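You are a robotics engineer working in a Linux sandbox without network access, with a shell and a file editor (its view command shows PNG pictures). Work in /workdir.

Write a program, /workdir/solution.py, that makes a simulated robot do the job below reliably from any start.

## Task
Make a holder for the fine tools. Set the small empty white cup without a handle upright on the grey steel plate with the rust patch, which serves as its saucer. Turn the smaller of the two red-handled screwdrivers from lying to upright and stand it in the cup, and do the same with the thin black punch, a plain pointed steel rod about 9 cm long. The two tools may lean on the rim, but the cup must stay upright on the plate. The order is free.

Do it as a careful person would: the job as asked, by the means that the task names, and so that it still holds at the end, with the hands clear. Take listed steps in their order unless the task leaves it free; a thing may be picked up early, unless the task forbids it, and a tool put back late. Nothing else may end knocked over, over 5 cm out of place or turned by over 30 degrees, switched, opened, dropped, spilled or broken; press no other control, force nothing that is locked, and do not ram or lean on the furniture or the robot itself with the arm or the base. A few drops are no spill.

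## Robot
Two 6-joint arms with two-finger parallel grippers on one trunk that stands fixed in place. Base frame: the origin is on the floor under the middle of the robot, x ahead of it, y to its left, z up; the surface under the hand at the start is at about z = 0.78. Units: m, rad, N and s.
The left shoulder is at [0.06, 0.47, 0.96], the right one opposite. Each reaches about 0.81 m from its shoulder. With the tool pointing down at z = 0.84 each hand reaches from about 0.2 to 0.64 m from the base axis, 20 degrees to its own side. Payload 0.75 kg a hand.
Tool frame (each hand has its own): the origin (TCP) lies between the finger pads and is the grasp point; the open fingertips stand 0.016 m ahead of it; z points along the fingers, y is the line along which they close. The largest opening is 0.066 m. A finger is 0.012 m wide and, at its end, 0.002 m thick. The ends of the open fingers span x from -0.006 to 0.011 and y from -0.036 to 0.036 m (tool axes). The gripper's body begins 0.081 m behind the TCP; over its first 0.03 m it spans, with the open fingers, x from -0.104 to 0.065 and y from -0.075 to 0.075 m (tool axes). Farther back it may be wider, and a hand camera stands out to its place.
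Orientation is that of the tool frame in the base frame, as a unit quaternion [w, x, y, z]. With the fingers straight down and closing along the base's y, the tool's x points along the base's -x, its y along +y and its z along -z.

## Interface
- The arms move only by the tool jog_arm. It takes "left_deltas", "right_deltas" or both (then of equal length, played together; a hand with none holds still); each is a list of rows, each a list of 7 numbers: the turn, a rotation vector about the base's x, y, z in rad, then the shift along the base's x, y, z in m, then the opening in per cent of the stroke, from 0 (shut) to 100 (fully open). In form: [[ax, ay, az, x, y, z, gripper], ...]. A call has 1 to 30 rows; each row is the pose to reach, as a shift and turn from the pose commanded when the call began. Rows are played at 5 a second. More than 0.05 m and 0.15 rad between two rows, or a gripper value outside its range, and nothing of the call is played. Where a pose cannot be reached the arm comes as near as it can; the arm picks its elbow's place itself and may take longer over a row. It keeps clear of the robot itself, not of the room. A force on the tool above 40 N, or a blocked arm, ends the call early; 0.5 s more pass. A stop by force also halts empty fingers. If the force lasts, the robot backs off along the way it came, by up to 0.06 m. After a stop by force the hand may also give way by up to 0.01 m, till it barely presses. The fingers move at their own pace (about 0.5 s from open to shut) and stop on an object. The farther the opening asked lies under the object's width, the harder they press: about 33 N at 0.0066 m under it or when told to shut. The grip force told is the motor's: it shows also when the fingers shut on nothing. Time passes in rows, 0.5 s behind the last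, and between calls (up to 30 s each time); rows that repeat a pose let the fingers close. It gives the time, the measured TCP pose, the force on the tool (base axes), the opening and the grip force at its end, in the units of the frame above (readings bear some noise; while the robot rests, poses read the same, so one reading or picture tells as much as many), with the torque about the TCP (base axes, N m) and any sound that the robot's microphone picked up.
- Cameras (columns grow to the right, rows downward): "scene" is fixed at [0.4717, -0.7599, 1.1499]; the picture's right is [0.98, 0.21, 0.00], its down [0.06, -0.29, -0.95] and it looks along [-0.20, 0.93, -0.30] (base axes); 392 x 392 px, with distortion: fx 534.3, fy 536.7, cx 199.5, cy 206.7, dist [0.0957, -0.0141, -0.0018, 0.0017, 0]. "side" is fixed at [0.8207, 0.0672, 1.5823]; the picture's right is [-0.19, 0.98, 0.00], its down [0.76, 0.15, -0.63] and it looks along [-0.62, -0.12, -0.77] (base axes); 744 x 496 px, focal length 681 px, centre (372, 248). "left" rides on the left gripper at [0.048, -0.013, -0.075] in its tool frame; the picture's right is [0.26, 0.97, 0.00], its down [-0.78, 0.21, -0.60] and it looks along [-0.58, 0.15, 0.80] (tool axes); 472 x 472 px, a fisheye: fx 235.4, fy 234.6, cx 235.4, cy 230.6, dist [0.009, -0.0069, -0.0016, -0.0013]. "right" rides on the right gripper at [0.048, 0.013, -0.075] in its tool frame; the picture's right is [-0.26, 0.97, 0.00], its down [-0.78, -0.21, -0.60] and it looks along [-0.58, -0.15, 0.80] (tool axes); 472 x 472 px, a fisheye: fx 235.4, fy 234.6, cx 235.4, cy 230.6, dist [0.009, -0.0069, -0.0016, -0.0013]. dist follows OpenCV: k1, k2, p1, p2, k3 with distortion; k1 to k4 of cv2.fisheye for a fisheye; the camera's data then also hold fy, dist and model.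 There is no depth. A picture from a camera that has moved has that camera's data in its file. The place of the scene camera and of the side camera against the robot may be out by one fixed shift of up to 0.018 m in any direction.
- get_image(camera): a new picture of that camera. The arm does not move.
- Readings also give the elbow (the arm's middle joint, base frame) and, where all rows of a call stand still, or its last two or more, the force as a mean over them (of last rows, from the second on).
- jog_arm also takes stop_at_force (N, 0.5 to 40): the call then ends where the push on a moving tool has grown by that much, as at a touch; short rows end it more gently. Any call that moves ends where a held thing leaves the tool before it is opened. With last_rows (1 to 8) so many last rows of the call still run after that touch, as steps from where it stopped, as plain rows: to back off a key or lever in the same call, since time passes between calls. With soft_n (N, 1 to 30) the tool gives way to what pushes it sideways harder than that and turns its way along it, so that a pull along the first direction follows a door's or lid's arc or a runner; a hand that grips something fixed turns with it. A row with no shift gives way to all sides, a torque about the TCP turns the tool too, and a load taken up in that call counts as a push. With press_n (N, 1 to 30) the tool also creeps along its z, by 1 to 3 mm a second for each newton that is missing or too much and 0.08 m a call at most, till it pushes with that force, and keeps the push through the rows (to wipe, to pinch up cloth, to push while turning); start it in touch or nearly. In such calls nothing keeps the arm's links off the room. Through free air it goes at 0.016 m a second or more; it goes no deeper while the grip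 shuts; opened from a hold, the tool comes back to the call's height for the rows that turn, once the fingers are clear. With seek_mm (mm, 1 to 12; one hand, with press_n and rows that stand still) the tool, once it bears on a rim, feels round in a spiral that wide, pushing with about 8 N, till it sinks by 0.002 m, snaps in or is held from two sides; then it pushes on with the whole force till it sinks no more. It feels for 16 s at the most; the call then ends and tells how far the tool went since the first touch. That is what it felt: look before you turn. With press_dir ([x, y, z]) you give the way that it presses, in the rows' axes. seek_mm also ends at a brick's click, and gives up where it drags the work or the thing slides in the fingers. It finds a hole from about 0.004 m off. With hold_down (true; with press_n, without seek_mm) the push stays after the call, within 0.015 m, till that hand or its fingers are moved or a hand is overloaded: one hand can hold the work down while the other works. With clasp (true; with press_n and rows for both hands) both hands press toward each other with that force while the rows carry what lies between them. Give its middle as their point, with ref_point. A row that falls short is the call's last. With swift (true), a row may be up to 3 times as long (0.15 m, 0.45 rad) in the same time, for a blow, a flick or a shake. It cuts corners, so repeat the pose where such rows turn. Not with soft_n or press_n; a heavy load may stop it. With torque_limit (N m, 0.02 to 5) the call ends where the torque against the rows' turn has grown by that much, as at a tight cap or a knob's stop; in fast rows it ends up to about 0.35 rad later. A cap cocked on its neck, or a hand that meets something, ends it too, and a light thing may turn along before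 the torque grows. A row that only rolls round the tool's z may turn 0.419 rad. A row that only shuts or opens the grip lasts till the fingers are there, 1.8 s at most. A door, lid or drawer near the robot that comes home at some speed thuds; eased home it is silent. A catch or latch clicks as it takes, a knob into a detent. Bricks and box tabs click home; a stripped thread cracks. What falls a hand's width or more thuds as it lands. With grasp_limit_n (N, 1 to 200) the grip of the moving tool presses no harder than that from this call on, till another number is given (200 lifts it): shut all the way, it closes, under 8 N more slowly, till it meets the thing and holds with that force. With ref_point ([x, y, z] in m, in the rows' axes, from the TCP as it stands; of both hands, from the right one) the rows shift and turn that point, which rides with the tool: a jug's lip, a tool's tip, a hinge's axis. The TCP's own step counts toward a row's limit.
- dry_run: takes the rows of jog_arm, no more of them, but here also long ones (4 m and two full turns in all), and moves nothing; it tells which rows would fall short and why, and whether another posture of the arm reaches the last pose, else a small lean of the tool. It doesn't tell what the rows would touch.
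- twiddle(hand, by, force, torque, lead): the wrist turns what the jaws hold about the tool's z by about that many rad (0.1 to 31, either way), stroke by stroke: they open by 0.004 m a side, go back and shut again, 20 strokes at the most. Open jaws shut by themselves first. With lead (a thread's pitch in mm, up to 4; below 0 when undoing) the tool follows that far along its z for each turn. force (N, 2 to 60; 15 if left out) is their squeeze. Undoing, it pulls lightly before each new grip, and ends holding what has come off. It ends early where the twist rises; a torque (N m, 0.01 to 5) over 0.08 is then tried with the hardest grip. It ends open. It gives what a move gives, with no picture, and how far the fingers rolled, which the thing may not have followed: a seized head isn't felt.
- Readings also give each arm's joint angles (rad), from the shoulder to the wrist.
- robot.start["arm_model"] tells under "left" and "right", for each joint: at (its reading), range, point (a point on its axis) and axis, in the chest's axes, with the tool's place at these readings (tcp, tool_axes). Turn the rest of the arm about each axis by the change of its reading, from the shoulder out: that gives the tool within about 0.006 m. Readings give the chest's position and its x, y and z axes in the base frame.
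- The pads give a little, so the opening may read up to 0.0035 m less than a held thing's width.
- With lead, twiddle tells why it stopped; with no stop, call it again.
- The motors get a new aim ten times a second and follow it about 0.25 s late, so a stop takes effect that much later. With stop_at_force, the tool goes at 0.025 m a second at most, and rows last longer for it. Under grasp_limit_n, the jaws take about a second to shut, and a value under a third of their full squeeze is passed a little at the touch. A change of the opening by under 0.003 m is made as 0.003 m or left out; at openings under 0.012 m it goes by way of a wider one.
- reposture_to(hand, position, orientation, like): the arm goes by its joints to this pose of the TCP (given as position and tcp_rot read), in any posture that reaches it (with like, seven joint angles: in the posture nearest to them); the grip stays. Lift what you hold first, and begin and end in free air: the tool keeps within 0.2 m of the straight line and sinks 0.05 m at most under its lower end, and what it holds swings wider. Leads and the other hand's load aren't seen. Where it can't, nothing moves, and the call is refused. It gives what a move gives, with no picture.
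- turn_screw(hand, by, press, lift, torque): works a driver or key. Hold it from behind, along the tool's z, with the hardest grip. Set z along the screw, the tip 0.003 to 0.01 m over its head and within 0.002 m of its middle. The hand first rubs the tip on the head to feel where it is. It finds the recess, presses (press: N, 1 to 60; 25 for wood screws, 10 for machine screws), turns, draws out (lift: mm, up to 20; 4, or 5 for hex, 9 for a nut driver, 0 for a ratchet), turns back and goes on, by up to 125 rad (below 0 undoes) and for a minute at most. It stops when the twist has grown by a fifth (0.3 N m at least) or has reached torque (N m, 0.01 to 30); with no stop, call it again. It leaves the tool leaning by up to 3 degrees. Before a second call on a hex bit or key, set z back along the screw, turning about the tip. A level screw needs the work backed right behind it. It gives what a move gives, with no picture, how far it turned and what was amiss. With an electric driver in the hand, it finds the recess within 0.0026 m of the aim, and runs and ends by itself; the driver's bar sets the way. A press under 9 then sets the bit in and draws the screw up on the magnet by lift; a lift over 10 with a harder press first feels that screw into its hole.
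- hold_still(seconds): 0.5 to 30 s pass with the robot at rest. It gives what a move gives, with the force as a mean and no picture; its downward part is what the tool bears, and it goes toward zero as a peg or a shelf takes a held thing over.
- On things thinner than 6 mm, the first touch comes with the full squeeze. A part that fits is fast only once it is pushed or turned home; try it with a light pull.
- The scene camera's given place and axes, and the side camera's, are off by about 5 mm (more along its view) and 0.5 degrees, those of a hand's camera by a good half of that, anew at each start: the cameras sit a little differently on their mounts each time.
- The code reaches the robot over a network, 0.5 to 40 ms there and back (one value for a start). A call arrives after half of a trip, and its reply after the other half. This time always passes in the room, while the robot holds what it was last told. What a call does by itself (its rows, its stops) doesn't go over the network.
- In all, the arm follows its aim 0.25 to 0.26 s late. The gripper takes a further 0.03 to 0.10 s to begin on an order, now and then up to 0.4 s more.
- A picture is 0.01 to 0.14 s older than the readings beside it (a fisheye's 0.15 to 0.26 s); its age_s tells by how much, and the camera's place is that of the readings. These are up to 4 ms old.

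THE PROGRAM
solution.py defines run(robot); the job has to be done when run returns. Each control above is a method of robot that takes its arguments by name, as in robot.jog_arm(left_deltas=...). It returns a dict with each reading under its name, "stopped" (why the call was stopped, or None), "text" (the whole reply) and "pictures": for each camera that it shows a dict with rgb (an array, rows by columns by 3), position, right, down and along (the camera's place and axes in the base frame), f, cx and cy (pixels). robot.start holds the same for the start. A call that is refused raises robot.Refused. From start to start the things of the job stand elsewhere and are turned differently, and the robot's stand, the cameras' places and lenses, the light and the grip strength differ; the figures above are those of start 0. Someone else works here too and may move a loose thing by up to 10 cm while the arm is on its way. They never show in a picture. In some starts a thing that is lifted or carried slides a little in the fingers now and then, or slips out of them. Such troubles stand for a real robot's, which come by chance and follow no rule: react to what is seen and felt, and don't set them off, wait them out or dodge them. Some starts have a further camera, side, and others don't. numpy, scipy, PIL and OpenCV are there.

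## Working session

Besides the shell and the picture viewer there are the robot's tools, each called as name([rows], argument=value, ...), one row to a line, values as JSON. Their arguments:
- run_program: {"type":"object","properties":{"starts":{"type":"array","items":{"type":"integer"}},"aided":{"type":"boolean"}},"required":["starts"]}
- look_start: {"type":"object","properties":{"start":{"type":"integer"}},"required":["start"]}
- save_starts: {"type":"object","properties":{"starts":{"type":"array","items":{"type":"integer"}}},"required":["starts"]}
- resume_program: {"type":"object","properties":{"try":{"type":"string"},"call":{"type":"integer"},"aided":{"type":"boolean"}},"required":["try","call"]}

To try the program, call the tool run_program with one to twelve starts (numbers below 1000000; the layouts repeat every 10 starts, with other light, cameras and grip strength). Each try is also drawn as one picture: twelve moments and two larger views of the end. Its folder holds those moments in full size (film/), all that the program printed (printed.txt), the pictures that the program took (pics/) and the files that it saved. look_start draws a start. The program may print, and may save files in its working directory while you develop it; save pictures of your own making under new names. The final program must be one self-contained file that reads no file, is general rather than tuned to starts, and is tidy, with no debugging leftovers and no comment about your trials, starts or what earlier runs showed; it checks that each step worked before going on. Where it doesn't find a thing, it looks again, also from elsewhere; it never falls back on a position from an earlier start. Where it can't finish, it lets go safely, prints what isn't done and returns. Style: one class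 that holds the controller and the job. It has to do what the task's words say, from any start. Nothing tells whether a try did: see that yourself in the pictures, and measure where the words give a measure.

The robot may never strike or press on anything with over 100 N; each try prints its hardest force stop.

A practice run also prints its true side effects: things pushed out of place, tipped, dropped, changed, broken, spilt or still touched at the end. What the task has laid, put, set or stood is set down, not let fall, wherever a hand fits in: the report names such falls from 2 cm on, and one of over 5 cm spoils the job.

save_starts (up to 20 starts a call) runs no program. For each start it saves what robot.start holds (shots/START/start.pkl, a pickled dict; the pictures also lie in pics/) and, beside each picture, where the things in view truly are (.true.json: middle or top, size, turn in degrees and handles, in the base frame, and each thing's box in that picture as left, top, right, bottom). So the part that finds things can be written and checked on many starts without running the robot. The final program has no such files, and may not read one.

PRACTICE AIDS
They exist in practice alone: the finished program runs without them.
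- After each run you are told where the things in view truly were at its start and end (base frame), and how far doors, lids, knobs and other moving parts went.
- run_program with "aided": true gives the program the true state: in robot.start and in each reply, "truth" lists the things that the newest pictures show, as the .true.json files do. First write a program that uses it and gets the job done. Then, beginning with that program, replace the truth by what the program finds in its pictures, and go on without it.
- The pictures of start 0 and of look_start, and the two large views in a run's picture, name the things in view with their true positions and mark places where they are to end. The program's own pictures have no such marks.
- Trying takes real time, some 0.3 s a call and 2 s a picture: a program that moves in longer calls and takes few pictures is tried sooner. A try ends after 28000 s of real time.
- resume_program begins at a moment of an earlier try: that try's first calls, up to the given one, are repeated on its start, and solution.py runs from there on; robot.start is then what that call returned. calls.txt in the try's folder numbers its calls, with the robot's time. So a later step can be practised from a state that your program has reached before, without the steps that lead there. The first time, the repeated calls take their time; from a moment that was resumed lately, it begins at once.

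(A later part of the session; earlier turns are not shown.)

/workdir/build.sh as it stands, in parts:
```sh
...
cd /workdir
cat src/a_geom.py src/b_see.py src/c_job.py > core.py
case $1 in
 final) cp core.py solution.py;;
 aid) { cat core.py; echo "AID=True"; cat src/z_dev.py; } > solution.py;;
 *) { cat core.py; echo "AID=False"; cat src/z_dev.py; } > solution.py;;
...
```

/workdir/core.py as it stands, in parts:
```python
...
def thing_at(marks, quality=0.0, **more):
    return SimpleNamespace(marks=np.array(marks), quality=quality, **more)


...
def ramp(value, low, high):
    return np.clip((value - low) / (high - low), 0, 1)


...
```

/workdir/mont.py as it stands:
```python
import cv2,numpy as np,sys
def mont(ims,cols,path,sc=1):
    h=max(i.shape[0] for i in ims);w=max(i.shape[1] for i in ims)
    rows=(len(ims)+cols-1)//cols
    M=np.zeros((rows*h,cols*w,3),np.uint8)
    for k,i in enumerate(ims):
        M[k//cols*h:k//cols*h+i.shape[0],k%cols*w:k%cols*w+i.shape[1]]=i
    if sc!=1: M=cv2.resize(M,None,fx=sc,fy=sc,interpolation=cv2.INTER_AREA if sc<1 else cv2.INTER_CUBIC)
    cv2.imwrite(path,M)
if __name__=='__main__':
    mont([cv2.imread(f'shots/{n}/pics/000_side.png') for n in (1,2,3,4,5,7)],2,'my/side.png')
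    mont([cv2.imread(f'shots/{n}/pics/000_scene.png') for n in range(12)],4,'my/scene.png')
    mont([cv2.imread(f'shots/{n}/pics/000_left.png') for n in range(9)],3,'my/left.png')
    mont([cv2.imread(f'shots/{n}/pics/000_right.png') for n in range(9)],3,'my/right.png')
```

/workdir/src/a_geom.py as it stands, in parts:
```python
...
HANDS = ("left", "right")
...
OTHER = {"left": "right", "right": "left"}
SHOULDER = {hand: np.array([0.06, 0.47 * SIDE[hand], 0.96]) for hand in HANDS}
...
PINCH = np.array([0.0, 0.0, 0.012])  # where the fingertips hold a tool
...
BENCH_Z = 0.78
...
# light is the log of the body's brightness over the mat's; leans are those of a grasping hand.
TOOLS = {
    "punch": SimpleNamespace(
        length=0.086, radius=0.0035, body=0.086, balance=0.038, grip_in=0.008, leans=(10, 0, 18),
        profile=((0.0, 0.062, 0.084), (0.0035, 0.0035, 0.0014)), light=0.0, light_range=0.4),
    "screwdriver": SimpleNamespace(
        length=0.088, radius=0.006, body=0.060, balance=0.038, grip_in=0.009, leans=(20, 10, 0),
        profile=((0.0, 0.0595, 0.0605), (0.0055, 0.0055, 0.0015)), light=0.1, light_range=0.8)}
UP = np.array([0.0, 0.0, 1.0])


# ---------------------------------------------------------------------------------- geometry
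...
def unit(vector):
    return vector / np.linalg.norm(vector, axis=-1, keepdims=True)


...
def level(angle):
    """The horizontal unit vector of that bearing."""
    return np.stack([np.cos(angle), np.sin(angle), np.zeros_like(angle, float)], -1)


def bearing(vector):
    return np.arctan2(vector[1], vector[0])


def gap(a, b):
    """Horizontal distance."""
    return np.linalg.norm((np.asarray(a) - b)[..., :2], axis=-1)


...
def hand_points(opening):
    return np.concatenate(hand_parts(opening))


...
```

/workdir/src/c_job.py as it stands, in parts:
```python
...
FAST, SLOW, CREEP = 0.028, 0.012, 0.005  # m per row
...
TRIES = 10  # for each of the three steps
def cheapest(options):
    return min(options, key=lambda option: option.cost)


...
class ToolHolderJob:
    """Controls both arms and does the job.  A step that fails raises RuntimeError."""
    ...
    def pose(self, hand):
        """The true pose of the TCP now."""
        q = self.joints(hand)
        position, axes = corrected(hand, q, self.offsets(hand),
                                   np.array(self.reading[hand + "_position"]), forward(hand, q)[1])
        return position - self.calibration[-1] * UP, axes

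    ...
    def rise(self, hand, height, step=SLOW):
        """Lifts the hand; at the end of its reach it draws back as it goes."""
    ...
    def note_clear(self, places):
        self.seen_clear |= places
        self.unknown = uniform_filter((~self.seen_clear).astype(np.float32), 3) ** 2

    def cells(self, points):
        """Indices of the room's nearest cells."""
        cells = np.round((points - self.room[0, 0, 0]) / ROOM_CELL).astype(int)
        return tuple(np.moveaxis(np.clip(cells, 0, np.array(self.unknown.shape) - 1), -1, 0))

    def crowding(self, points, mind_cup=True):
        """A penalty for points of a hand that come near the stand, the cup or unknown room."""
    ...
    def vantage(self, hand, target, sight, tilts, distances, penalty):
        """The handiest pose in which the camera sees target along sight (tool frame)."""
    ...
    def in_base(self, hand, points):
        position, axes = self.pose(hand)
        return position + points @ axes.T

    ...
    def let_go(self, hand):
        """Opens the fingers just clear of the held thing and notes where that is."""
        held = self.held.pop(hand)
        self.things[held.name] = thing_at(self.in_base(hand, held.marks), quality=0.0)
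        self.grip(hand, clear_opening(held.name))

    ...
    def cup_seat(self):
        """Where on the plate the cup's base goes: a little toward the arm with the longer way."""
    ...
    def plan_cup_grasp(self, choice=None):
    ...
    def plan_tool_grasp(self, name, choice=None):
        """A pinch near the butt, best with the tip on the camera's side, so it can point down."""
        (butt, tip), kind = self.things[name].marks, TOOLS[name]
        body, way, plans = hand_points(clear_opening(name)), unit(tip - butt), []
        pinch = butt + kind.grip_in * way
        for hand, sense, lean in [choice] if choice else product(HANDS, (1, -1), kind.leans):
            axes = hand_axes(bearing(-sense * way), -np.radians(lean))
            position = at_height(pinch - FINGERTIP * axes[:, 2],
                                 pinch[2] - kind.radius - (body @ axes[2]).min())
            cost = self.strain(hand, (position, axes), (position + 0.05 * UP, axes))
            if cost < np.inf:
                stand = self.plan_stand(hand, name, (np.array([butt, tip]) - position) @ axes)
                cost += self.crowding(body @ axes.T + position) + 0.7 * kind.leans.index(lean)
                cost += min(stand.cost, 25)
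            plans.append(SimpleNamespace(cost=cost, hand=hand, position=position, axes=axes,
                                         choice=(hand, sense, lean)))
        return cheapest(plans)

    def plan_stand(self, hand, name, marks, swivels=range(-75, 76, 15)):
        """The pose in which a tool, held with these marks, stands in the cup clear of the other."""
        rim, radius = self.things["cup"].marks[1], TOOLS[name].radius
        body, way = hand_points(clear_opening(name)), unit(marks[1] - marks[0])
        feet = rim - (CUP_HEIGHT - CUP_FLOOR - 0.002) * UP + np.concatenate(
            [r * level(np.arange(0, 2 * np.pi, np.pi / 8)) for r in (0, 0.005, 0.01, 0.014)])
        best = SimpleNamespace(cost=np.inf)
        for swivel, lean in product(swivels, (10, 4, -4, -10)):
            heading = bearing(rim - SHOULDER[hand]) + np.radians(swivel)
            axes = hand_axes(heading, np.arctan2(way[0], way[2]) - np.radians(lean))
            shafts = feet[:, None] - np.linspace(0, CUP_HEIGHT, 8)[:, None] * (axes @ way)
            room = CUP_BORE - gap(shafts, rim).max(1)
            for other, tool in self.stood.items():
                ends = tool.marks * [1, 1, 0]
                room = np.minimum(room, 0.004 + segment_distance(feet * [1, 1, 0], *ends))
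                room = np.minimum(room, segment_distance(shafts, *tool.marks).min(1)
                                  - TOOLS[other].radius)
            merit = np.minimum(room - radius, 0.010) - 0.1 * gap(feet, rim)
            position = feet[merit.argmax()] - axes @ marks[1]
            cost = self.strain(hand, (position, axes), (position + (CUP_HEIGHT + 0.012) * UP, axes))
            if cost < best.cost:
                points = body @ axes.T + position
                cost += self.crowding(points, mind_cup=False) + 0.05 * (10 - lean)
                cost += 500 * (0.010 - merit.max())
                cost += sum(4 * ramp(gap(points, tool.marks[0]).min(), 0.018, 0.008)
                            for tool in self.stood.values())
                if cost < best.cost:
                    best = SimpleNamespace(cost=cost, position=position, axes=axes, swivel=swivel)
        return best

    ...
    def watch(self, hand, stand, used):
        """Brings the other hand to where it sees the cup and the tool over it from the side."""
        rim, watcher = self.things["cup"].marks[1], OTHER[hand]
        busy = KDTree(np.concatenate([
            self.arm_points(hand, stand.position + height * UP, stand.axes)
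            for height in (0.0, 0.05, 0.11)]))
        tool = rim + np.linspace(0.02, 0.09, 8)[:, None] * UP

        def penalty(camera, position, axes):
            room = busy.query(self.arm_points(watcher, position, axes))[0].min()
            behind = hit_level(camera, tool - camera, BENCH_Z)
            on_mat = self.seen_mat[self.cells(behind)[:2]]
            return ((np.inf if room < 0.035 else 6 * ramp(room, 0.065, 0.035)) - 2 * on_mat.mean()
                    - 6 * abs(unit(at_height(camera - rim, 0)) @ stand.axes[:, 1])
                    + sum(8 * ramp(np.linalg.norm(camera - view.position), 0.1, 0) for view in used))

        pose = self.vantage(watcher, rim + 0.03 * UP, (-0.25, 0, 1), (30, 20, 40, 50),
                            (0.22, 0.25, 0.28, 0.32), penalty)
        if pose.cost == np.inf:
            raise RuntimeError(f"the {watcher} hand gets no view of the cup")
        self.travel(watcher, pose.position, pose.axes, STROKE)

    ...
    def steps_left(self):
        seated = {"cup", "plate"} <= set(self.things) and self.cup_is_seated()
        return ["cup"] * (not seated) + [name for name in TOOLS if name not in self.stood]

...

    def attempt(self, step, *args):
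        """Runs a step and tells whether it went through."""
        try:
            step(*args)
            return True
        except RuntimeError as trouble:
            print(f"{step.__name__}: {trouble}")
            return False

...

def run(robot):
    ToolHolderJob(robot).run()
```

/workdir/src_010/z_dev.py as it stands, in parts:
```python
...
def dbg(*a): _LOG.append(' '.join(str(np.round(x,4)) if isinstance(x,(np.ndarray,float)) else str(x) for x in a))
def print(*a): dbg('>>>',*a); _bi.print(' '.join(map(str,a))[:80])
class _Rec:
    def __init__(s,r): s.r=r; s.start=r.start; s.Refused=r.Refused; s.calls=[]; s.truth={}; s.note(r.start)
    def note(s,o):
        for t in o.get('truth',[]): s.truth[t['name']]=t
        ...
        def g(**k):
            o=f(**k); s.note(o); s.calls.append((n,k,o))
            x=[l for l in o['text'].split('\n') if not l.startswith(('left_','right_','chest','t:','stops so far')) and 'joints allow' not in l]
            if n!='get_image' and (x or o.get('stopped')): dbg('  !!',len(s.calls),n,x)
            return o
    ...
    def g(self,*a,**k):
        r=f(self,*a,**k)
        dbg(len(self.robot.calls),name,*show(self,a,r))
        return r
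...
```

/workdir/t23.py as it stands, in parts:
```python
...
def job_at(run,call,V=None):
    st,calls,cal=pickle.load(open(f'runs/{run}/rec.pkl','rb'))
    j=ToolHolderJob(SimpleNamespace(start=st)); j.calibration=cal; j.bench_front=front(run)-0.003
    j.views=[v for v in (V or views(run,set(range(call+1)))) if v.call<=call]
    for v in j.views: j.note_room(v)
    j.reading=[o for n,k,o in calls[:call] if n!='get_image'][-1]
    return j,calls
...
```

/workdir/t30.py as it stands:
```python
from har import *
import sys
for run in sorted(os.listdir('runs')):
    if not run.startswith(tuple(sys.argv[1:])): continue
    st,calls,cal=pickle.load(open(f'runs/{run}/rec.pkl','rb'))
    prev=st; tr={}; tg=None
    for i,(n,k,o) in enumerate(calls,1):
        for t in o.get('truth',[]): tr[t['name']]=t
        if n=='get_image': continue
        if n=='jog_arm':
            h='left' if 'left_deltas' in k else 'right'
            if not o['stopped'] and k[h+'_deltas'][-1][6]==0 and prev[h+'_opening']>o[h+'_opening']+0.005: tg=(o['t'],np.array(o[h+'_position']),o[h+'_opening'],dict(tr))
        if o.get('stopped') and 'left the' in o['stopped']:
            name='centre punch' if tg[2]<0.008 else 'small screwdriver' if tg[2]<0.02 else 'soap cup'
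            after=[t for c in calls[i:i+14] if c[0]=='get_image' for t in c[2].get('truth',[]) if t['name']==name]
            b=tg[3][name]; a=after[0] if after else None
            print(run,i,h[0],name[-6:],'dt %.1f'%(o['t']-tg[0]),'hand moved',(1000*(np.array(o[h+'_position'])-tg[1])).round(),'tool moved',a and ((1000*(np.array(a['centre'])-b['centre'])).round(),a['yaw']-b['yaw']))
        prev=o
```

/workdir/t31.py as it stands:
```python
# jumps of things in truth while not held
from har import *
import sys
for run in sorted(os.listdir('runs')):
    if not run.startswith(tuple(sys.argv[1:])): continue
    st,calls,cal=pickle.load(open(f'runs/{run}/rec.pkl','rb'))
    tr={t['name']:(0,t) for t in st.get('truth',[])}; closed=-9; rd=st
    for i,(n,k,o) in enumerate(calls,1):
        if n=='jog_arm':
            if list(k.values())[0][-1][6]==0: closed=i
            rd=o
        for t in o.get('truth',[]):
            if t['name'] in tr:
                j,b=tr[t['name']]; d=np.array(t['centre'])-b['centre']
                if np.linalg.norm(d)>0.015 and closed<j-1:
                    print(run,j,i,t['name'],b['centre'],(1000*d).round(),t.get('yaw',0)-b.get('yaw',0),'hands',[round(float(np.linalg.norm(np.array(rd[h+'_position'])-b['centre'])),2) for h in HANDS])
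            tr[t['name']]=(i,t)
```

```bash
cd /workdir && sed -i "s/            if t\['name'\] in tr:/            if t['name'] in tr and t['name'] in NAMES.values():/" t31.py && python3 - <<'E'
p='src/c_job.py'; s=open(p).read()
a=s.index('    def attempt(self, step, *args):'); b=s.index('def run(robot):')
s=s[:a]+'''    def put_down_here(self, hand):
        """The last resort: lowers a held thing straight down as far as it goes and lets go."""
        position, axes = self.pose(hand)
        lowest = self.in_base(hand, np.r_[self.held[hand].marks, hand_points(0)])[:, 2].min()
        self.attempt(self.move, hand, position + (BENCH_Z + 0.003 - lowest) * UP, axes, CREEP)
        self.let_go(hand)
        self.rise(hand, 0.06)

    def attempt(self, step, *args):
        """Runs a step and tells whether it went through."""
        try:
            step(*args)
            return True
        except Exception as trouble:
            print(f"{step.__name__}: {trouble}")
            return False

    def run(self):
        """Checks what is left to do and does the next step, till all is done or out of tries."""
        tries, todo = dict.fromkeys(("inspect", "cup", *TOOLS), 0), ["cup", *TOOLS]
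        surveyed = any(self.attempt(self.survey) for _ in range(3))
        while surveyed and tries["inspect"] < 4:
            if not any(self.attempt(self.free_hands) for _ in range(3)):
                break
            if not self.attempt(self.inspect):
                tries["inspect"] += 1
                continue
            todo = self.steps_left()
            name = next((name for name in (["cup"] if "cup" in todo else todo)
                         if tries[name] < TRIES), None)
            if name is None:
                break
            if name == "cup":
                self.attempt(self.set_cup_on_plate)
            else:
                self.attempt(self.stand_tool, name)
            tries[name] += 1 if name in self.things or self.held else TRIES / 2
        for hand in list(self.held):
            self.attempt(self.put_down_here, hand)
        for hand in HANDS:
            self.attempt(self.park, hand)
        for name in todo:
            place = "on the plate" if name == "cup" else "in the cup"
            print(f"Not done: the {name} was not seen to stand {place}.")
        if not todo:
            print("Done: the cup is on the plate and both tools stand in it.")


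'''+s[b:]
open(p,'w').write(s)
p='src/z_dev.py'; s=open(p).read()
s=s.replace("def print(*a): dbg('>>>',*a);","def print(*a):\n    import sys\n    if sys.exc_info()[0] not in (None,RuntimeError): dbg(_tb.format_exc()); _bi.print('BUG')\n    dbg('>>>',*a);")
open(p,'w').write(s)
E
./build.sh dev; cat t23.py | head -40
```

```text
from har import *
import sys,core
from scipy.ndimage import distance_transform_edt
def job_at(run,call,V=None):
    st,calls,cal=pickle.load(open(f'runs/{run}/rec.pkl','rb'))
    j=ToolHolderJob(SimpleNamespace(start=st)); j.calibration=cal; j.bench_front=front(run)-0.003
    j.views=[v for v in (V or views(run,set(range(call+1)))) if v.call<=call]
    for v in j.views: j.note_room(v)
    j.reading=[o for n,k,o in calls[:call] if n!='get_image'][-1]
    return j,calls
def top(j):
    u=~j.seen_clear; h=np.where(u.any(2),u.shape[2]-np.argmax(u[...,::-1],2),0)
    im=cv2.applyColorMap((h*255/14).astype(np.uint8),cv2.COLORMAP_JET); im[h==0]=(40,40,40)
    return cv2.resize(im[::-1,::-1],None,fx=8,fy=8,interpolation=cv2.INTER_NEAREST)
if __name__=='__main__':
    run=sys.argv[1]; V=views(run); ims=[]
    for er in (0,3):
        for v in V:
            if er: v.mat=grown(v.mat>0,-er).astype(np.float32)
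        for c in (18,72,527):
            j,calls=job_at(run,c,V); ims.append(top(j))
    ims=[ims[i] for i in (0,3,1,4,2,5)]
    mont(ims,2,'my/v.png',1)
    o=calls[527][2]; print(o['left_position'],o['left_tcp_rot']); p,R=forward('left',read_joints(o,'left')); print(R)
```

```bash
cd /workdir && cat > t32.py <<'E'
# Monte Carlo of the planners over plate places: which arm can stand a tool, watcher found, cup grasp
from har import *
from t23 import job_at
import sys
run=sys.argv[1]; j,calls=job_at(run,20); j.follow=lambda *a,**k:None; j.travel=lambda *a,**k:None
tr={t['name']:t for t in j.robot.start['truth']}
for n in ('soap cup','steel plate'): j.note_clear(gap(j.room,np.array(tr[n]['centre']))<0.06)
print('rows: x; columns y', np.arange(-0.36,0.12,0.04).round(2))
for x in np.arange(0.31,0.60,0.04):
    row=[]
    for y in np.arange(-0.36,0.12,0.04):
        j.things={'plate':thing_at([[x,y,0.788]],axes=np.eye(3))}; seat=j.cup_seat()
        j.things['cup']=thing_at([seat,seat+0.07*UP]); s=''
        for hand in HANDS:
            best=''
            for ang in (20,):
                way=np.array([np.cos(np.radians(ang)),0,np.sin(np.radians(ang))])
                st=j.plan_stand(hand,'screwdriver',np.array([PINCH-0.009*way,PINCH+0.079*way]))
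                if st.cost<25:
                    try: j.watch(hand,st,[]); best=hand[0].upper()
                    except RuntimeError: best=hand[0]
            s+=best or '.'
        j.things['cup']=thing_at([[0.42,-0.25,0.78],[0.42,-0.25,0.85]]); g=j.plan_cup_grasp()
        row.append(s+('c' if g.cost<np.inf else '-'))
    print(round(x,2),*row)
E
python3 t32.py 010_start4 | head -20
```

```text
rows: x; columns y [-0.36 -0.32 -0.28 -0.24 -0.2  -0.16 -0.12 -0.08 -0.04 -0.    0.04  0.08]
0.31 .Rc .Rc .Rc LRc LRc LRc LRc LRc LRc LRc LRc LRc
0.35 .Rc .Rc .Rc LRc LRc LRc LRc LRc LRc LRc LRc LRc
0.39 .Rc .Rc .Rc LRc LRc LRc LRc LRc LRc LRc LRc LRc
0.43 .rc .Rc .Rc .Rc LRc LRc LRc LRc LRc LRc LRc LRc
0.47 .rc .rc .rc .Rc LRc LRc LRc LRc LRc LRc LRc LRc
0.51 .rc .Rc .Rc .Rc .Rc LRc LRc LRc LRc LRc LRc LR-
0.55 .rc .rc .Rc .rc .Rc .Rc LRc LRc LRc LRc LRc LR-
0.59 .rc .rc .rc .Rc .Rc .Rc .Rc LRc LRc LR- LR- LR-
```

```bash
cd /workdir && cat > t33.py <<'E'
from har import *
from t23 import job_at
j,calls=job_at('010_start4',20); j.follow=lambda *a,**k:None; j.travel=lambda h,p,R,*a,**k:print('watcher',p.round(3),R[:,2].round(2))
for x,y in ((0.47,-0.28),(0.51,-0.28),(0.43,-0.36)):
    j.things={'plate':thing_at([[x,y,0.788]],axes=np.eye(3))}; seat=j.cup_seat(); j.things['cup']=thing_at([seat,seat+0.07*UP])
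    ang=20; way=np.array([np.cos(np.radians(ang)),0,np.sin(np.radians(ang))])
    st=j.plan_stand('right','screwdriver',np.array([PINCH-0.009*way,PINCH+0.079*way])); print(x,y,st.cost,st.swivel,st.position,st.axes[:,2])
    p=j.vantage('left',seat+0.1*UP,(-0.25,0,1),(30,20,40,50),(0.22,0.25,0.28,0.32),lambda *a:0); print(p.cost,p.position,p.axes[:,2])
    try: j.watch('right',st,[])
    except RuntimeError as e: print(e)
E
python3 t33.py | head -20
```

```text
0.47 -0.28 0.929912344310103 -75 [ 0.4631 -0.2729  0.8778] [ 0.5662 -0.6553 -0.5   ]
4.366994726344393 [ 0.3964 -0.1239  0.9999] [ 0.3643 -0.6739 -0.6428]
the left hand gets no view of the cup
0.51 -0.28 1.1631364364861925 -60 [ 0.5031 -0.2723  0.8778] [ 0.6988 -0.5116 -0.5   ]
4.967586829226877 [ 0.4115 -0.0958  1.0175] [ 0.3911 -0.6587 -0.6428]
watcher [ 0.461 -0.078  1.017] [ 0.21 -0.74 -0.64]
0.43 -0.36 0.8701088583705961 -75 [ 0.4257 -0.3528  0.8778] [ 0.4658 -0.7301 -0.5   ]
6.58812018420174 [ 0.3553 -0.1662  1.0175] [ 0.3092 -0.7009 -0.6428]
the left hand gets no view of the cup
```

```bash
cd /workdir && python3 - <<'E'
p='src/c_job.py'; s=open(p).read()
s=s.replace('''                cost += 500 * (0.010 - merit.max())
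''','''                cost += 500 * (0.010 - merit.max())
                cost += 3 * ramp(level(heading) @ unit(rim - SHOULDER[OTHER[hand]]), 0.2, 0.9)
''')
s=s.replace('''        """The pose in which a tool, held with these marks, stands in the cup clear of the other."""
''','''        """The pose in which a tool, held with these marks, stands in the cup clear of the other.

        The hand keeps off the side from which the other hand is to watch."""
''')
s=s.replace("(0.22, 0.25, 0.28, 0.32), penalty)","(0.22, 0.25, 0.28, 0.32, 0.38), penalty)")
open(p,'w').write(s)
E
./build.sh dev; python3 t32.py 010_start4 | head -20
cat > t34.py <<'E'
# Monte Carlo of punch grasps
from har import *
from t23 import job_at
import sys
rng=np.random.default_rng(1)
for run in sys.argv[1:]:
    j,calls=job_at(run,20); tr={t['name']:t for t in j.robot.start['truth']}
    for n in ('soap cup','steel plate'): j.note_clear(gap(j.room,np.array(tr[n]['centre']))<0.06)
    j.things={'plate':thing_at([[*tr['steel plate']['centre'][:2],0.788]],axes=np.eye(3))}; seat=j.cup_seat(); j.things['cup']=thing_at([seat,seat+0.07*UP])
    out=[]
    while len(out)<60:
        c=np.r_[rng.uniform(j.bench_front,j.bench_front+0.16),rng.uniform(-0.38,0.2),0.7835]; w=level(rng.uniform(0,6.28)); m=c+np.outer([-0.043,0.043],w)
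        if m[:,0].min()<j.bench_front or gap(np.linspace(*m,5),seat).min()<0.07 or not j.seen_mat[j.cells(np.linspace(*m,5))[:2]].all(): continue
        j.things['punch']=thing_at(m); g=j.plan_tool_grasp('punch')
        cr=j.crowding(hand_points(0.021)@g.axes.T+g.position) if g.cost<np.inf else 0
        out.append((float(g.cost),float(cr),c[:2].round(2).tolist(),int(np.degrees(bearing(w))),g.choice))
    print(run,'front',j.bench_front,'cost pct',np.percentile([o[0] for o in out],[50,75,90,100]).round(1),'relay',sum(o[0]>=25 for o in out),'crowded',[(round(o[1],1),)+o[2:] for o in sorted(out,key=lambda o:-o[1])[:3]])
    print('   worst',[(round(o[0],1),)+o[2:] for o in sorted(out,key=lambda o:-o[0])[:4]])
E
python3 t34.py 010_start4 010_start6 010_start5 | head
```

```text
rows: x; columns y [-0.36 -0.32 -0.28 -0.24 -0.2  -0.16 -0.12 -0.08 -0.04 -0.    0.04  0.08]
0.31 .Rc .Rc .Rc LRc LRc LRc LRc LRc LRc LRc LRc LRc
0.35 .Rc .Rc .Rc LRc LRc LRc LRc LRc LRc LRc LRc LRc
0.39 .Rc .Rc .Rc LRc LRc LRc LRc LRc LRc LRc LRc LRc
0.43 .Rc .Rc .Rc .Rc LRc LRc LRc LRc LRc LRc LRc LRc
0.47 .Rc .Rc .Rc .Rc LRc LRc LRc LRc LRc LRc LRc LRc
0.51 .Rc .Rc .Rc .Rc .Rc LRc LRc LRc LRc LRc LRc LR-
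0.55 .rc .Rc .Rc .Rc .Rc .Rc LRc LRc LRc LRc LRc LR-
0.59 .rc .rc .Rc .Rc .Rc .Rc .Rc LRc LRc LR- LR- LR-
010_start4 front 0.314 cost pct [ 3.2  9.2 29.6  nan] relay 13 crowded [(30.1, [0.43, -0.12], 75, ('right', 1, 18)), (8.6, [0.35, 0.19], -87, ('left', 1, 10)), (5.9, [0.44, -0.07], -139, ('right', -1, 10))]
   worst [(inf, [0.47, -0.0], -149, ('left', 1, 10)), (33.7, [0.44, -0.07], -139, ('right', -1, 10)), (33.1, [0.43, -0.12], 75, ('right', 1, 18)), (31.7, [0.47, 0.04], -165, ('left', -1, 18))]
010_start6 front 0.266 cost pct [ 2.8  4.6  8.1 48.7] relay 4 crowded [(45.3, [0.33, -0.09], 64, ('right', 1, 10)), (21.3, [0.42, -0.14], 107, ('right', 1, 10)), (5.5, [0.41, -0.08], 109, ('right', 1, 0))]
   worst [(48.7, [0.33, -0.09], 64, ('right', 1, 10)), (27.4, [0.41, 0.05], 146, ('left', -1, 10)), (27.0, [0.39, 0.01], 151, ('left', -1, 18)), (26.8, [0.42, -0.1], 19, ('right', -1, 18))]
010_start5 front 0.269 cost pct [ 2.3  4.   8.7 25.9] relay 4 crowded [(20.0, [0.35, -0.05], -141, ('right', 1, 0)), (15.0, [0.36, 0.01], 114, ('right', 1, 0)), (5.2, [0.34, -0.05], 130, ('right', 1, 10))]
   worst [(25.9, [0.4, -0.37], 14, ('right', -1, 10)), (25.8, [0.36, -0.07], 151, ('right', -1, 10)), (25.6, [0.39, -0.11], -158, ('right', -1, 10)), (25.1, [0.35, -0.12], 52, ('right', -1, 10))]
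numpy/lib/_function_base_impl.py:4671: RuntimeWarning: invalid value encountered in subtract
  diff_b_a = subtract(b, a)
```

```bash
cd /workdir && python3 - <<'E'
p='src/a_geom.py'; s=open(p).read()
a=s.index('TOOLS = {'); b=s.index('UP = np.array')
s=s[:a]+'''TOOLS = {
    "punch": SimpleNamespace(
        length=0.086, radius=0.0035, body=0.086, balance=0.038, light=0.0, light_range=0.4,
        profile=((0.0, 0.062, 0.084), (0.0035, 0.0035, 0.0014)),
        grip_in=0.008, leans=(10, 0, 18, -10, -20)),
    "screwdriver": SimpleNamespace(
        length=0.088, radius=0.006, body=0.060, balance=0.038, light=0.1, light_range=0.8,
        profile=((0.0, 0.0595, 0.0605), (0.0055, 0.0055, 0.0015)),
        grip_in=0.009, leans=(20, 10, 0, -10, -20))}
'''+s[b:]
open(p,'w').write(s)
p='src/c_job.py'; s=open(p).read()
s=s.replace("cost += self.crowding(body @ axes.T + position) + 0.7 * kind.leans.index(lean)","cost += 3 * self.crowding(body @ axes.T + position) + 0.7 * kind.leans.index(lean)")
open(p,'w').write(s)
E
cat > src/z_force.py <<'E'
# forced detours, keyed on the layout
_ptg=ToolHolderJob.plan_tool_grasp; _ps=ToolHolderJob.plan_stand; _ld=ToolHolderJob.lay_down; _LAID=set()
def _mode(s):
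    c=[t for t in s.robot.start['truth'] if t['name']=='steel plate'][0]['centre']
    return {(0.465,-0.08):'sense',(0.457,-0.097):'sense',(0.505,-0.169):'relay',(0.355,-0.186):'relay',(0.435,-0.133):'neg'}.get(tuple(c[:2]))
def plan_tool_grasp(s,name,choice=None):
    m=_mode(s)
    if choice is None and name not in _LAID and m in('sense','neg'):
        o=cheapest(_ptg(s,name,(h,-1 if m=='sense' else 1,l)) for h in HANDS for l in ((0,10,-10) if m=='sense' else (-20,)))
        if o.cost<40: return o
    return _ptg(s,name,choice)
def plan_stand(s,hand,*a,**k):
    if _mode(s)=='relay' and hand=='left': return SimpleNamespace(cost=np.inf)
    return _ps(s,hand,*a,**k)
def lay_down(s,hand):
    _LAID.add(s.held[hand].name); _ld(s,hand)
ToolHolderJob.plan_tool_grasp=plan_tool_grasp; ToolHolderJob.plan_stand=plan_stand; ToolHolderJob.lay_down=lay_down
E
./build.sh dev; cat src/z_force.py >> solution.py; python3 t34.py 010_start4 010_start6 2>&1 | head -4 | cut -c1-330
```

```text
010_start4 front 0.314 cost pct [ 3.3  7.5 27.5 93.4] relay 9 crowded [(30.1, [0.43, -0.12], 75, ('right', 1, 18)), (5.4, [0.38, 0.08], -142, ('left', 1, 10)), (5.4, [0.44, -0.07], -139, ('right', 1, -20))]
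   worst [(93.4, [0.43, -0.12], 75, ('right', 1, 18)), (35.8, [0.47, 0.04], -165, ('left', -1, 18)), (32.5, [0.47, 0.06], 121, ('left', 1, -20)), (31.6, [0.45, 0.04], -143, ('left', -1, 18))]
010_start6 front 0.266 cost pct [  3.4   6.5   8.8 100. ] relay 2 crowded [(25.0, [0.33, -0.09], 64, ('right', -1, 10)), (21.3, [0.42, -0.14], 107, ('right', 1, 10)), (5.0, [0.35, -0.05], 47, ('right', 1, 10))]
   worst [(100.0, [0.33, -0.09], 64, ('right', -1, 10)), (65.0, [0.42, -0.14], 107, ('right', 1, 10)), (18.7, [0.35, -0.05], 47, ('right', 1, 10)), (13.4, [0.41, 0.13], 48, ('left', 1, 10))]
```

run_program(starts=[20,21,24,26,23], aided=true)

```text
start 20: the program ran to its end; ended at 2630 s after 886 calls; force stops 0; side effects: none; picture: runs/011_start20/film.png
truly, at the start (base frame, m): soap cup middle [0.462, -0.246, 0.815], turned 119.0 degrees; steel plate middle [0.465, -0.08, 0.784], turned -90.0 degrees; small screwdriver middle [0.389, 0.256, 0.786], turned -128.0 degrees; centre punch middle [0.355, -0.034, 0.783], turned 145.0 degrees; large screwdriver middle [0.394, 0.193, 0.792], turned -112.0 degrees; tailstock handwheel middle [0.376, 0.312, 0.883], turned to -0.0 degrees (shut 0.0, open 360.0); t-handle key middle [0.445, 0.135, 0.784], turned -35.0 degrees; wooden mallet middle [0.49, 0.096, 0.811], turned -90.0 degrees; black lever middle [0.455, 0.202, 0.787], turned -162.0 degrees; motor shaft middle [0.515, 0.214, 0.8], turned to -0.0 degrees (shut 0.0, open 360.0); sheet offcut middle [0.546, 0.055, 0.781], turned -90.0 degrees; feed handwheel middle [0.312, 0.33, 0.815], turned to 0.0 degrees (shut 0.0, open 360.0); spare motor middle [0.542, 0.251, 0.828], turned -118.0 degrees; tailstock quill middle [0.376, 0.382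, 0.885], slid to 0.0 (shut -0.008, open 0.014); spacer tube middle [0.576, 0.052, 0.787], turned -117.0 degrees; live centre middle [0.376, 0.406, 0.885], turned to 0.0 degrees (shut 0.0, open 360.0)
truly, at the end (base frame, m): soap cup middle [0.466, -0.079, 0.823], turned 134.0 degrees; steel plate middle [0.465, -0.08, 0.784], turned -90.0 degrees; small screwdriver middle [0.394, 0.253, 0.786], turned -125.0 degrees; centre punch middle [0.355, -0.034, 0.783], turned 145.0 degrees; live centre middle [0.376, 0.406, 0.885], turned to 0.0 degrees (shut 0.0, open 360.0); tailstock quill middle [0.376, 0.382, 0.885], slid to 0.0 (shut -0.008, open 0.014); tailstock handwheel middle [0.376, 0.312, 0.883], turned to -0.0 degrees (shut 0.0, open 360.0); cross slide middle [0.322, 0.443, 0.849], slid to -0.0 (shut -0.022, open 0.009); first chuck jaw middle [0.384, 0.53, 0.898], slid to 0.0 (shut 0.0, open 0.004); lathe chuck middle [0.376, 0.545, 0.885], turned to 0.0 degrees (shut 0.0, open 360.0); cross slide handwheel middle [0.234, 0.453, 0.827], turned to -0.0 degrees (shut 0.0, open 360.0); lathe carriage middle [0.316, 0.453, 0.825], slid to 0.0 (shut -0.066, open 0.018); feed handwheel middle [0.312, 0.33, 0.815], turned to 0.0 degrees (shut 0.0, open 360.0); paper strip middle [0.29, 0.464, 0.788], its own corners [[0.283, 0.578, 0.788], [0.283, 0.351, 0.788], [0.296, 0.351, 0.788], [0.296, 0.578, 0.788]], 100% lying open; barrel plug middle [0.485, 0.407, 0.785], turned -46.0 degrees; motor lead middle [0.533, 0.346, 0.822]
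truly, parts that move: tailstock handwheel turns from 0 (shut) to 360 (open) degrees: -0 at the start, -0 to -0 on the way, -0 at the end; motor shaft turns from 0 (shut) to 360 (open) degrees: -0 at the start, -0 to -0 on the way, -0 at the end; feed handwheel turns from 0 (shut) to 360 (open) degrees: 0 at the start, 0 to 0 on the way, 0 at the end; tailstock quill slides from -8 (shut) to 14 (open) mm: 0 at the start, 0 to 0 on the way, 0 at the end; live centre turns from 0 (shut) to 360 (open) degrees: 0 at the start, 0 to 0 on the way, 0 at the end; cross slide slides from -22 (shut) to 9 (open) mm: -0 at the start, -0 to -0 on the way, -0 at the end; first chuck jaw slides from 0 (shut) to 4 (open) mm: 0 at the start, 0 to 0 on the way, 0 at the end; lathe carriage slides from -66 (shut) to 18 (open) mm: 0 at the start, 0 to 0 on the way, 0 at the end
stand_tool: the punch did not stay in view
stand_tool: the punch did not stay in view
stand_tool: the punch did not stay in view
stand_tool: the punch did not stay in view
stand_tool: the punch did not stay in view
stand_tool: the punch did not stay in view
stand_tool: the punch did not stay in view
stand_tool: the punch did not stay in view
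stand_tool: the punch did not stay in view
stand_tool: the punch did not stay in view
stand_tool: the screwdriver did not stay in view
stand_tool: the screwdriver did not stay in view
stand_tool: the fingers did not close on the butt of the screwdriver
stand_tool: the screwdriver did not stay in view
stand_tool: the screwdriver did not stay in view
stand_tool: the screwdriver did not stay in view
stand_tool: the screwdriver did not stay in view
stand_tool: the screwdriver did not stay in view
stand_tool: the screwdriver did not stay in view
stand_tool: the fingers did not close on the butt of the screwdriver
Not done: the punch was not seen to stand in the cup.
Not done: the screwdriver was not seen to stand in the cup.

start 21: the program ran to its end; ended at 496 s after 221 calls; force stops 1, the hardest at 40 N; side effects: soap cup tipped; tail screw was changed; picture: runs/011_start21/film.png
truly, at the start (base frame, m): soap cup middle [0.42, -0.247, 0.815], turned 174.0 degrees; steel plate middle [0.435, -0.133, 0.784], turned 168.0 degrees; small screwdriver middle [0.389, 0.256, 0.786], turned -128.0 degrees; centre punch middle [0.283, -0.109, 0.783], turned 140.0 degrees; large screwdriver middle [0.394, 0.192, 0.792], turned -112.0 degrees; tailstock handwheel middle [0.376, 0.312, 0.883], turned to -0.0 degrees (shut 0.0, open 360.0); t-handle key middle [0.445, 0.134, 0.784], turned -35.0 degrees; wooden mallet middle [0.49, 0.096, 0.811], turned -90.0 degrees; black lever middle [0.455, 0.202, 0.787], turned -162.0 degrees; motor shaft middle [0.515, 0.214, 0.8], turned to -0.0 degrees (shut 0.0, open 360.0); sheet offcut middle [0.546, 0.055, 0.781], turned -90.0 degrees; feed handwheel middle [0.312, 0.33, 0.815], turned to 0.0 degrees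 (shut 0.0, open 360.0); spare motor middle [0.542, 0.251, 0.828], turned -118.0 degrees; tailstock quill middle [0.376, 0.382, 0.885], slid to 0.0 (shut -0.008, open 0.014); spacer tube middle [0.576, 0.052, 0.787], turned -117.0 degrees; live centre middle [0.376, 0.406, 0.885], turned to 0.0 degrees (shut 0.0, open 360.0)
truly, at the end (base frame, m): soap cup middle [0.439, -0.184, 0.813], turned -164.0 degrees; steel plate middle [0.435, -0.133, 0.784], turned 168.0 degrees; small screwdriver middle [0.442, -0.196, 0.793], turned -70.0 degrees; centre punch middle [0.452, -0.198, 0.791], turned -70.0 degrees; live centre middle [0.376, 0.406, 0.885], turned to 0.0 degrees (shut 0.0, open 360.0); tailstock quill middle [0.376, 0.382, 0.885], slid to 0.0001 (shut -0.008, open 0.014); half-turned bar middle [0.376, 0.476, 0.885], turned 87.0 degrees; tailstock handwheel middle [0.377, 0.312, 0.883], turned to -13.7 degrees (shut 0.0, open 360.0); cross slide middle [0.322, 0.443, 0.849], slid to -0.0 (shut -0.022, open 0.009); first chuck jaw middle [0.384, 0.53, 0.898], slid to 0.0 (shut 0.0, open 0.004); second chuck jaw middle [0.361, 0.53, 0.885], slid to 0.0 (shut 0.0, open 0.004); swarf tangle middle [0.33, 0.398, 0.829], turned -90.0 degrees; lathe chuck middle [0.376, 0.545, 0.885], turned to 0.0 degrees (shut 0.0, open 360.0); cross slide handwheel middle [0.234, 0.453, 0.827], turned to -0.0 degrees (shut 0.0, open 360.0); chuck ring middle [0.376, 0.555, 0.885], turned to 2.2 degrees (shut 0.0, open 170.0); lathe carriage middle [0.316, 0.453, 0.825], slid to 0.0 (shut -0.066, open 0.018)
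truly, parts that move: tailstock handwheel turns from 0 (shut) to 360 (open) degrees: -0 at the start, -22.8 to 13.7 on the way, -13.7 at the end; motor shaft turns from 0 (shut) to 360 (open) degrees: -0 at the start, -0 to -0 on the way, -0 at the end; feed handwheel turns from 0 (shut) to 360 (open) degrees: 0 at the start, 0 to 0 on the way, 0 at the end; tailstock quill slides from -8 (shut) to 14 (open) mm: 0 at the start, -0.1 to 0.1 on the way, 0.1 at the end; live centre turns from 0 (shut) to 360 (open) degrees: 0 at the start, 0 to 0 on the way, 0 at the end; cross slide slides from -22 (shut) to 9 (open) mm: -0 at the start, -0 to -0 on the way, -0 at the end; first chuck jaw slides from 0 (shut) to 4 (open) mm: 0 at the start, 0 to 0 on the way, 0 at the end; lathe carriage slides from -66 (shut) to 18 (open) mm: 0 at the start, 0 to 0 on the way, 0 at the end
stand_tool: the left arm stopped in row 9 (left hand): the force on the tool pas
inspect: the cup was not found
inspect: the cup was not found
inspect: the cup was not found
inspect: the cup was not found
Not done: the screwdriver was not seen to stand in the cup.

start 24: the program ran to its end; ended at 1422 s after 561 calls; force stops 0; side effects: none; picture: runs/011_start24/film.png
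truly, at the start (base frame, m): soap cup middle [0.468, -0.328, 0.815], turned -177.0 degrees; steel plate middle [0.505, -0.169, 0.784], turned -101.0 degrees; small screwdriver middle [0.439, 0.206, 0.786], turned -128.0 degrees; centre punch middle [0.346, -0.046, 0.783], turned -18.0 degrees; large screwdriver middle [0.444, 0.142, 0.792], turned -112.0 degrees; tailstock handwheel middle [0.426, 0.262, 0.883], turned to -0.0 degrees (shut 0.0, open 360.0); t-handle key middle [0.495, 0.084, 0.784], turned -35.0 degrees; black lever middle [0.505, 0.152, 0.787], turned -162.0 degrees; wooden mallet middle [0.54, 0.046, 0.811], turned -90.0 degrees; feed handwheel middle [0.362, 0.28, 0.815], turned to 0.0 degrees (shut 0.0, open 360.0); tailstock quill middle [0.426, 0.332, 0.885], slid to 0.0 (shut -0.008, open 0.014); motor shaft middle [0.565, 0.164, 0.8], turned to -0.0 degrees (shut 0.0, open 360.0); live centre middle [0.426, 0.356, 0.885], turned to 0.0 degrees (shut 0.0, open 360.0); sheet offcut middle [0.596, 0.005, 0.781], turned -90.0 degrees; spare motor middle [0.592, 0.201, 0.828], turned -118.0 degrees; swarf tangle middle [0.38, 0.348, 0.829], turned -90.0 degrees
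truly, at the end (base frame, m): soap cup middle [0.517, -0.152, 0.823], turned -178.0 degrees; steel plate middle [0.505, -0.169, 0.784], turned -101.0 degrees; small screwdriver middle [0.372, 0.131, 0.786], turned 44.0 degrees; centre punch middle [0.521, -0.145, 0.832], turned 53.0 degrees; half-turned bar middle [0.426, 0.426, 0.885], turned 86.0 degrees; live centre middle [0.426, 0.356, 0.885], turned to 0.0 degrees (shut 0.0, open 360.0); cross slide middle [0.372, 0.393, 0.849], slid to -0.0 (shut -0.022, open 0.009); cross slide handwheel middle [0.284, 0.403, 0.827], turned to -0.0 degrees (shut 0.0, open 360.0); tailstock quill middle [0.426, 0.332, 0.885], slid to 0.0 (shut -0.008, open 0.014); lathe carriage middle [0.366, 0.403, 0.825], slid to 0.0 (shut -0.066, open 0.018); tailstock handwheel middle [0.426, 0.262, 0.883], turned to -0.0 degrees (shut 0.0, open 360.0); feed handwheel middle [0.362, 0.28, 0.815], turned to 0.0 degrees (shut 0.0, open 360.0); switch cord middle [0.315, 0.445, 0.704]
truly, parts that move: tailstock handwheel turns from 0 (shut) to 360 (open) degrees: -0 at the start, -0 to -0 on the way, -0 at the end; feed handwheel turns from 0 (shut) to 360 (open) degrees: 0 at the start, 0 to 0 on the way, 0 at the end; tailstock quill slides from -8 (shut) to 14 (open) mm: 0 at the start, 0 to 0 on the way, 0 at the end; motor shaft turns from 0 (shut) to 360 (open) degrees: -0 at the start, -0 to -0 on the way, -0 at the end; live centre turns from 0 (shut) to 360 (open) degrees: 0 at the start, 0 to 0 on the way, 0 at the end; cross slide slides from -22 (shut) to 9 (open) mm: -0 at the start, -0 to -0 on the way, -0 at the end; first chuck jaw slides from 0 (shut) to 4 (open) mm: 0 at the start, 0 to 0 on the way, 0 at the end; second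 chuck jaw slides from 0 (shut) to 4 (open) mm: 0 at the start, 0 to 0 on the way, 0 at the end
stand_tool: the left hand can't stand the screwdriver as it holds it
stand_tool: the screwdriver did not stay in view
stand_tool: the screwdriver did not stay in view
stand_tool: the screwdriver did not stay in view
stand_tool: the screwdriver did not stay in view
stand_tool: the screwdriver did not stay in view
stand_tool: the screwdriver did not stay in view
stand_tool: the screwdriver did not stay in view
stand_tool: the screwdriver did not stay in view
stand_tool: the screwdriver did not stay in view
Not done: the screwdriver was not seen to stand in the cup.

start 26: the program did not end by itself; ended at 971 s after 446 calls; force stops 0; side effects: none; picture: runs/011_start26/film.png
truly, at the start (base frame, m): soap cup middle [0.338, -0.336, 0.815], turned 101.0 degrees; steel plate middle [0.355, -0.186, 0.784], turned -130.0 degrees; small screwdriver middle [0.389, 0.206, 0.786], turned -128.0 degrees; centre punch middle [0.293, 0.114, 0.783], turned 115.0 degrees; tailstock handwheel middle [0.376, 0.262, 0.883], turned to -0.0 degrees (shut 0.0, open 360.0); large screwdriver middle [0.394, 0.143, 0.792], turned -112.0 degrees; t-handle key middle [0.445, 0.085, 0.784], turned -35.0 degrees; feed handwheel middle [0.312, 0.28, 0.815], turned to 0.0 degrees (shut 0.0, open 360.0); black lever middle [0.455, 0.152, 0.787], turned -162.0 degrees; tailstock quill middle [0.376, 0.332, 0.885], slid to 0.0 (shut -0.008, open 0.014); wooden mallet middle [0.49, 0.046, 0.811], turned -90.0 degrees; live centre middle [0.376, 0.356, 0.885], turned to 0.0 degrees (shut 0.0, open 360.0); motor shaft middle [0.515, 0.164, 0.8], turned to -0.0 degrees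 (shut 0.0, open 360.0); drill lever middle [0.686, -0.445, 1.043], turned to -0.0 degrees (shut 0.0, open 72.0); emery stick middle [0.541, -0.405, 0.785], turned 85.0 degrees; drill switch middle [0.689, -0.4, 0.972], turned to 0.0 degrees (shut 0.0, open 24.0)
truly, at the end (base frame, m): soap cup middle [0.357, -0.186, 0.823], turned 120.0 degrees; steel plate middle [0.355, -0.186, 0.784], turned -130.0 degrees; small screwdriver middle [0.389, 0.206, 0.786], turned -128.0 degrees; centre punch middle [0.293, 0.114, 0.783], turned 115.0 degrees; large screwdriver middle [0.394, 0.143, 0.792], turned -112.0 degrees; feed handwheel middle [0.312, 0.28, 0.815], turned to 0.0 degrees (shut 0.0, open 360.0); tailstock handwheel middle [0.376, 0.262, 0.883], turned to -0.0 degrees (shut 0.0, open 360.0); black lever middle [0.455, 0.152, 0.787], turned -162.0 degrees; swarf tangle middle [0.33, 0.348, 0.829], turned -90.0 degrees; tailstock quill middle [0.376, 0.332, 0.885], slid to 0.0 (shut -0.008, open 0.014); t-handle key middle [0.445, 0.085, 0.784], turned -35.0 degrees; swarf ball middle [0.356, 0.35, 0.837], turned -90.0 degrees; live centre middle [0.376, 0.356, 0.885], turned to 0.0 degrees (shut 0.0, open 360.0); motor shaft middle [0.515, 0.164, 0.8], turned to -0.0 degrees (shut 0.0, open 360.0); wooden mallet middle [0.49, 0.046, 0.811], turned -90.0 degrees; cross slide middle [0.322, 0.393, 0.849], slid to -0.0 (shut -0.022, open 0.009)
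truly, parts that move: tailstock handwheel turns from 0 (shut) to 360 (open) degrees: -0 at the start, -0 to -0 on the way, -0 at the end; feed handwheel turns from 0 (shut) to 360 (open) degrees: 0 at the start, 0 to 0 on the way, 0 at the end; tailstock quill slides from -8 (shut) to 14 (open) mm: 0 at the start, 0 to 0 on the way, 0 at the end; live centre turns from 0 (shut) to 360 (open) degrees: 0 at the start, 0 to 0 on the way, 0 at the end; motor shaft turns from 0 (shut) to 360 (open) degrees: -0 at the start, -0 to -0 on the way, -0 at the end; drill lever turns from 0 (shut) to 72 (open) degrees: -0 at the start, -0 to -0 on the way, -0 at the end; drill switch turns from 0 (shut) to 24 (open) degrees: 0 at the start, 0 to 0 on the way, 0 at the end; cross slide slides from -22 (shut) to 9 (open) mm: -0 at the start, -0 to -0 on the way, -0 at the end
stand_tool: the punch did not stay in view
stand_tool: the punch did not stay in view
stand_tool: the punch did not stay in view
stand_tool: the punch did not stay in view
stand_tool: the punch did not stay in view
stand_tool: the punch did not stay in view
stand_tool: the punch did not stay in view
stand_tool: the punch did not stay in view
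stand_tool: the punch did not stay in view

start 23: the program ran to its end; ended at 254 s after 112 calls; force stops 0; side effects: none; picture: runs/011_start23/film.png
truly, at the start (base frame, m): soap cup middle [0.35, -0.239, 0.815], turned 129.0 degrees; steel plate middle [0.458, -0.101, 0.784], turned 94.0 degrees; small screwdriver middle [0.389, 0.256, 0.786], turned -128.0 degrees; centre punch middle [0.271, 0.111, 0.783], turned 84.0 degrees; large screwdriver middle [0.394, 0.193, 0.792], turned -112.0 degrees; tailstock handwheel middle [0.376, 0.312, 0.883], turned to -0.0 degrees (shut 0.0, open 360.0); emery stick middle [0.541, -0.355, 0.785], turned 85.0 degrees; brass bar middle [0.595, -0.154, 0.791], turned 86.0 degrees; t-handle key middle [0.445, 0.135, 0.784], turned -35.0 degrees; bar tray middle [0.595, -0.153, 0.785], turned -90.0 degrees; drill switch middle [0.689, -0.35, 0.972], turned to 0.0 degrees (shut 0.0, open 24.0); aluminium bar middle [0.595, -0.111, 0.791], turned 87.0 degrees; black lever middle [0.455, 0.202, 0.787], turned -162.0 degrees; wooden mallet middle [0.49, 0.096, 0.811], turned -90.0 degrees; socket screw middle [0.439, 0.214, 0.783], turned 71.0 degrees; drill lever middle [0.686, -0.395, 1.043], turned to -0.0 degrees (shut 0.0, open 72.0)
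truly, at the end (base frame, m): soap cup middle [0.46, -0.1, 0.823], turned 139.0 degrees; steel plate middle [0.458, -0.101, 0.784], turned 94.0 degrees; small screwdriver middle [0.467, -0.108, 0.834], turned -79.0 degrees; centre punch middle [0.458, -0.114, 0.834], turned -78.0 degrees; live centre middle [0.376, 0.406, 0.885], turned to 0.0 degrees (shut 0.0, open 360.0); tailstock quill middle [0.376, 0.382, 0.885], slid to 0.0 (shut -0.008, open 0.014); half-turned bar middle [0.376, 0.477, 0.885], turned 86.0 degrees; tailstock handwheel middle [0.376, 0.312, 0.883], turned to -0.0 degrees (shut 0.0, open 360.0); cross slide middle [0.322, 0.443, 0.849], slid to -0.0 (shut -0.022, open 0.009); first chuck jaw middle [0.384, 0.53, 0.898], slid to 0.0 (shut 0.0, open 0.004); second chuck jaw middle [0.36, 0.53, 0.885], slid to 0.0 (shut 0.0, open 0.004); swarf ball middle [0.356, 0.4, 0.837], turned -90.0 degrees; swarf tangle middle [0.33, 0.398, 0.829], turned -90.0 degrees; cross slide handwheel middle [0.234, 0.453, 0.827], turned to -0.0 degrees (shut 0.0, open 360.0); lathe chuck middle [0.376, 0.545, 0.885], turned to 0.0 degrees (shut 0.0, open 360.0); lathe carriage middle [0.316, 0.453, 0.825], slid to 0.0 (shut -0.066, open 0.018)
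truly, parts that move: tailstock handwheel turns from 0 (shut) to 360 (open) degrees: -0 at the start, -0 to -0 on the way, -0 at the end; drill switch turns from 0 (shut) to 24 (open) degrees: 0 at the start, 0 to 0 on the way, 0 at the end; drill lever turns from 0 (shut) to 72 (open) degrees: -0 at the start, -0 to -0 on the way, -0 at the end; feed handwheel turns from 0 (shut) to 360 (open) degrees: 0 at the start, 0 to 0 on the way, 0 at the end; tailstock quill slides from -8 (shut) to 14 (open) mm: 0 at the start, 0 to 0 on the way, 0 at the end; motor shaft turns from 0 (shut) to 360 (open) degrees: -0 at the start, -0 to -0 on the way, -0 at the end; live centre turns from 0 (shut) to 360 (open) degrees: 0 at the start, 0 to 0 on the way, 0 at the end; cross slide slides from -22 (shut) to 9 (open) mm: -0 at the start, -0 to -0 on the way, -0 at the end
Done: the cup is on the plate and both tools stand in it.
```

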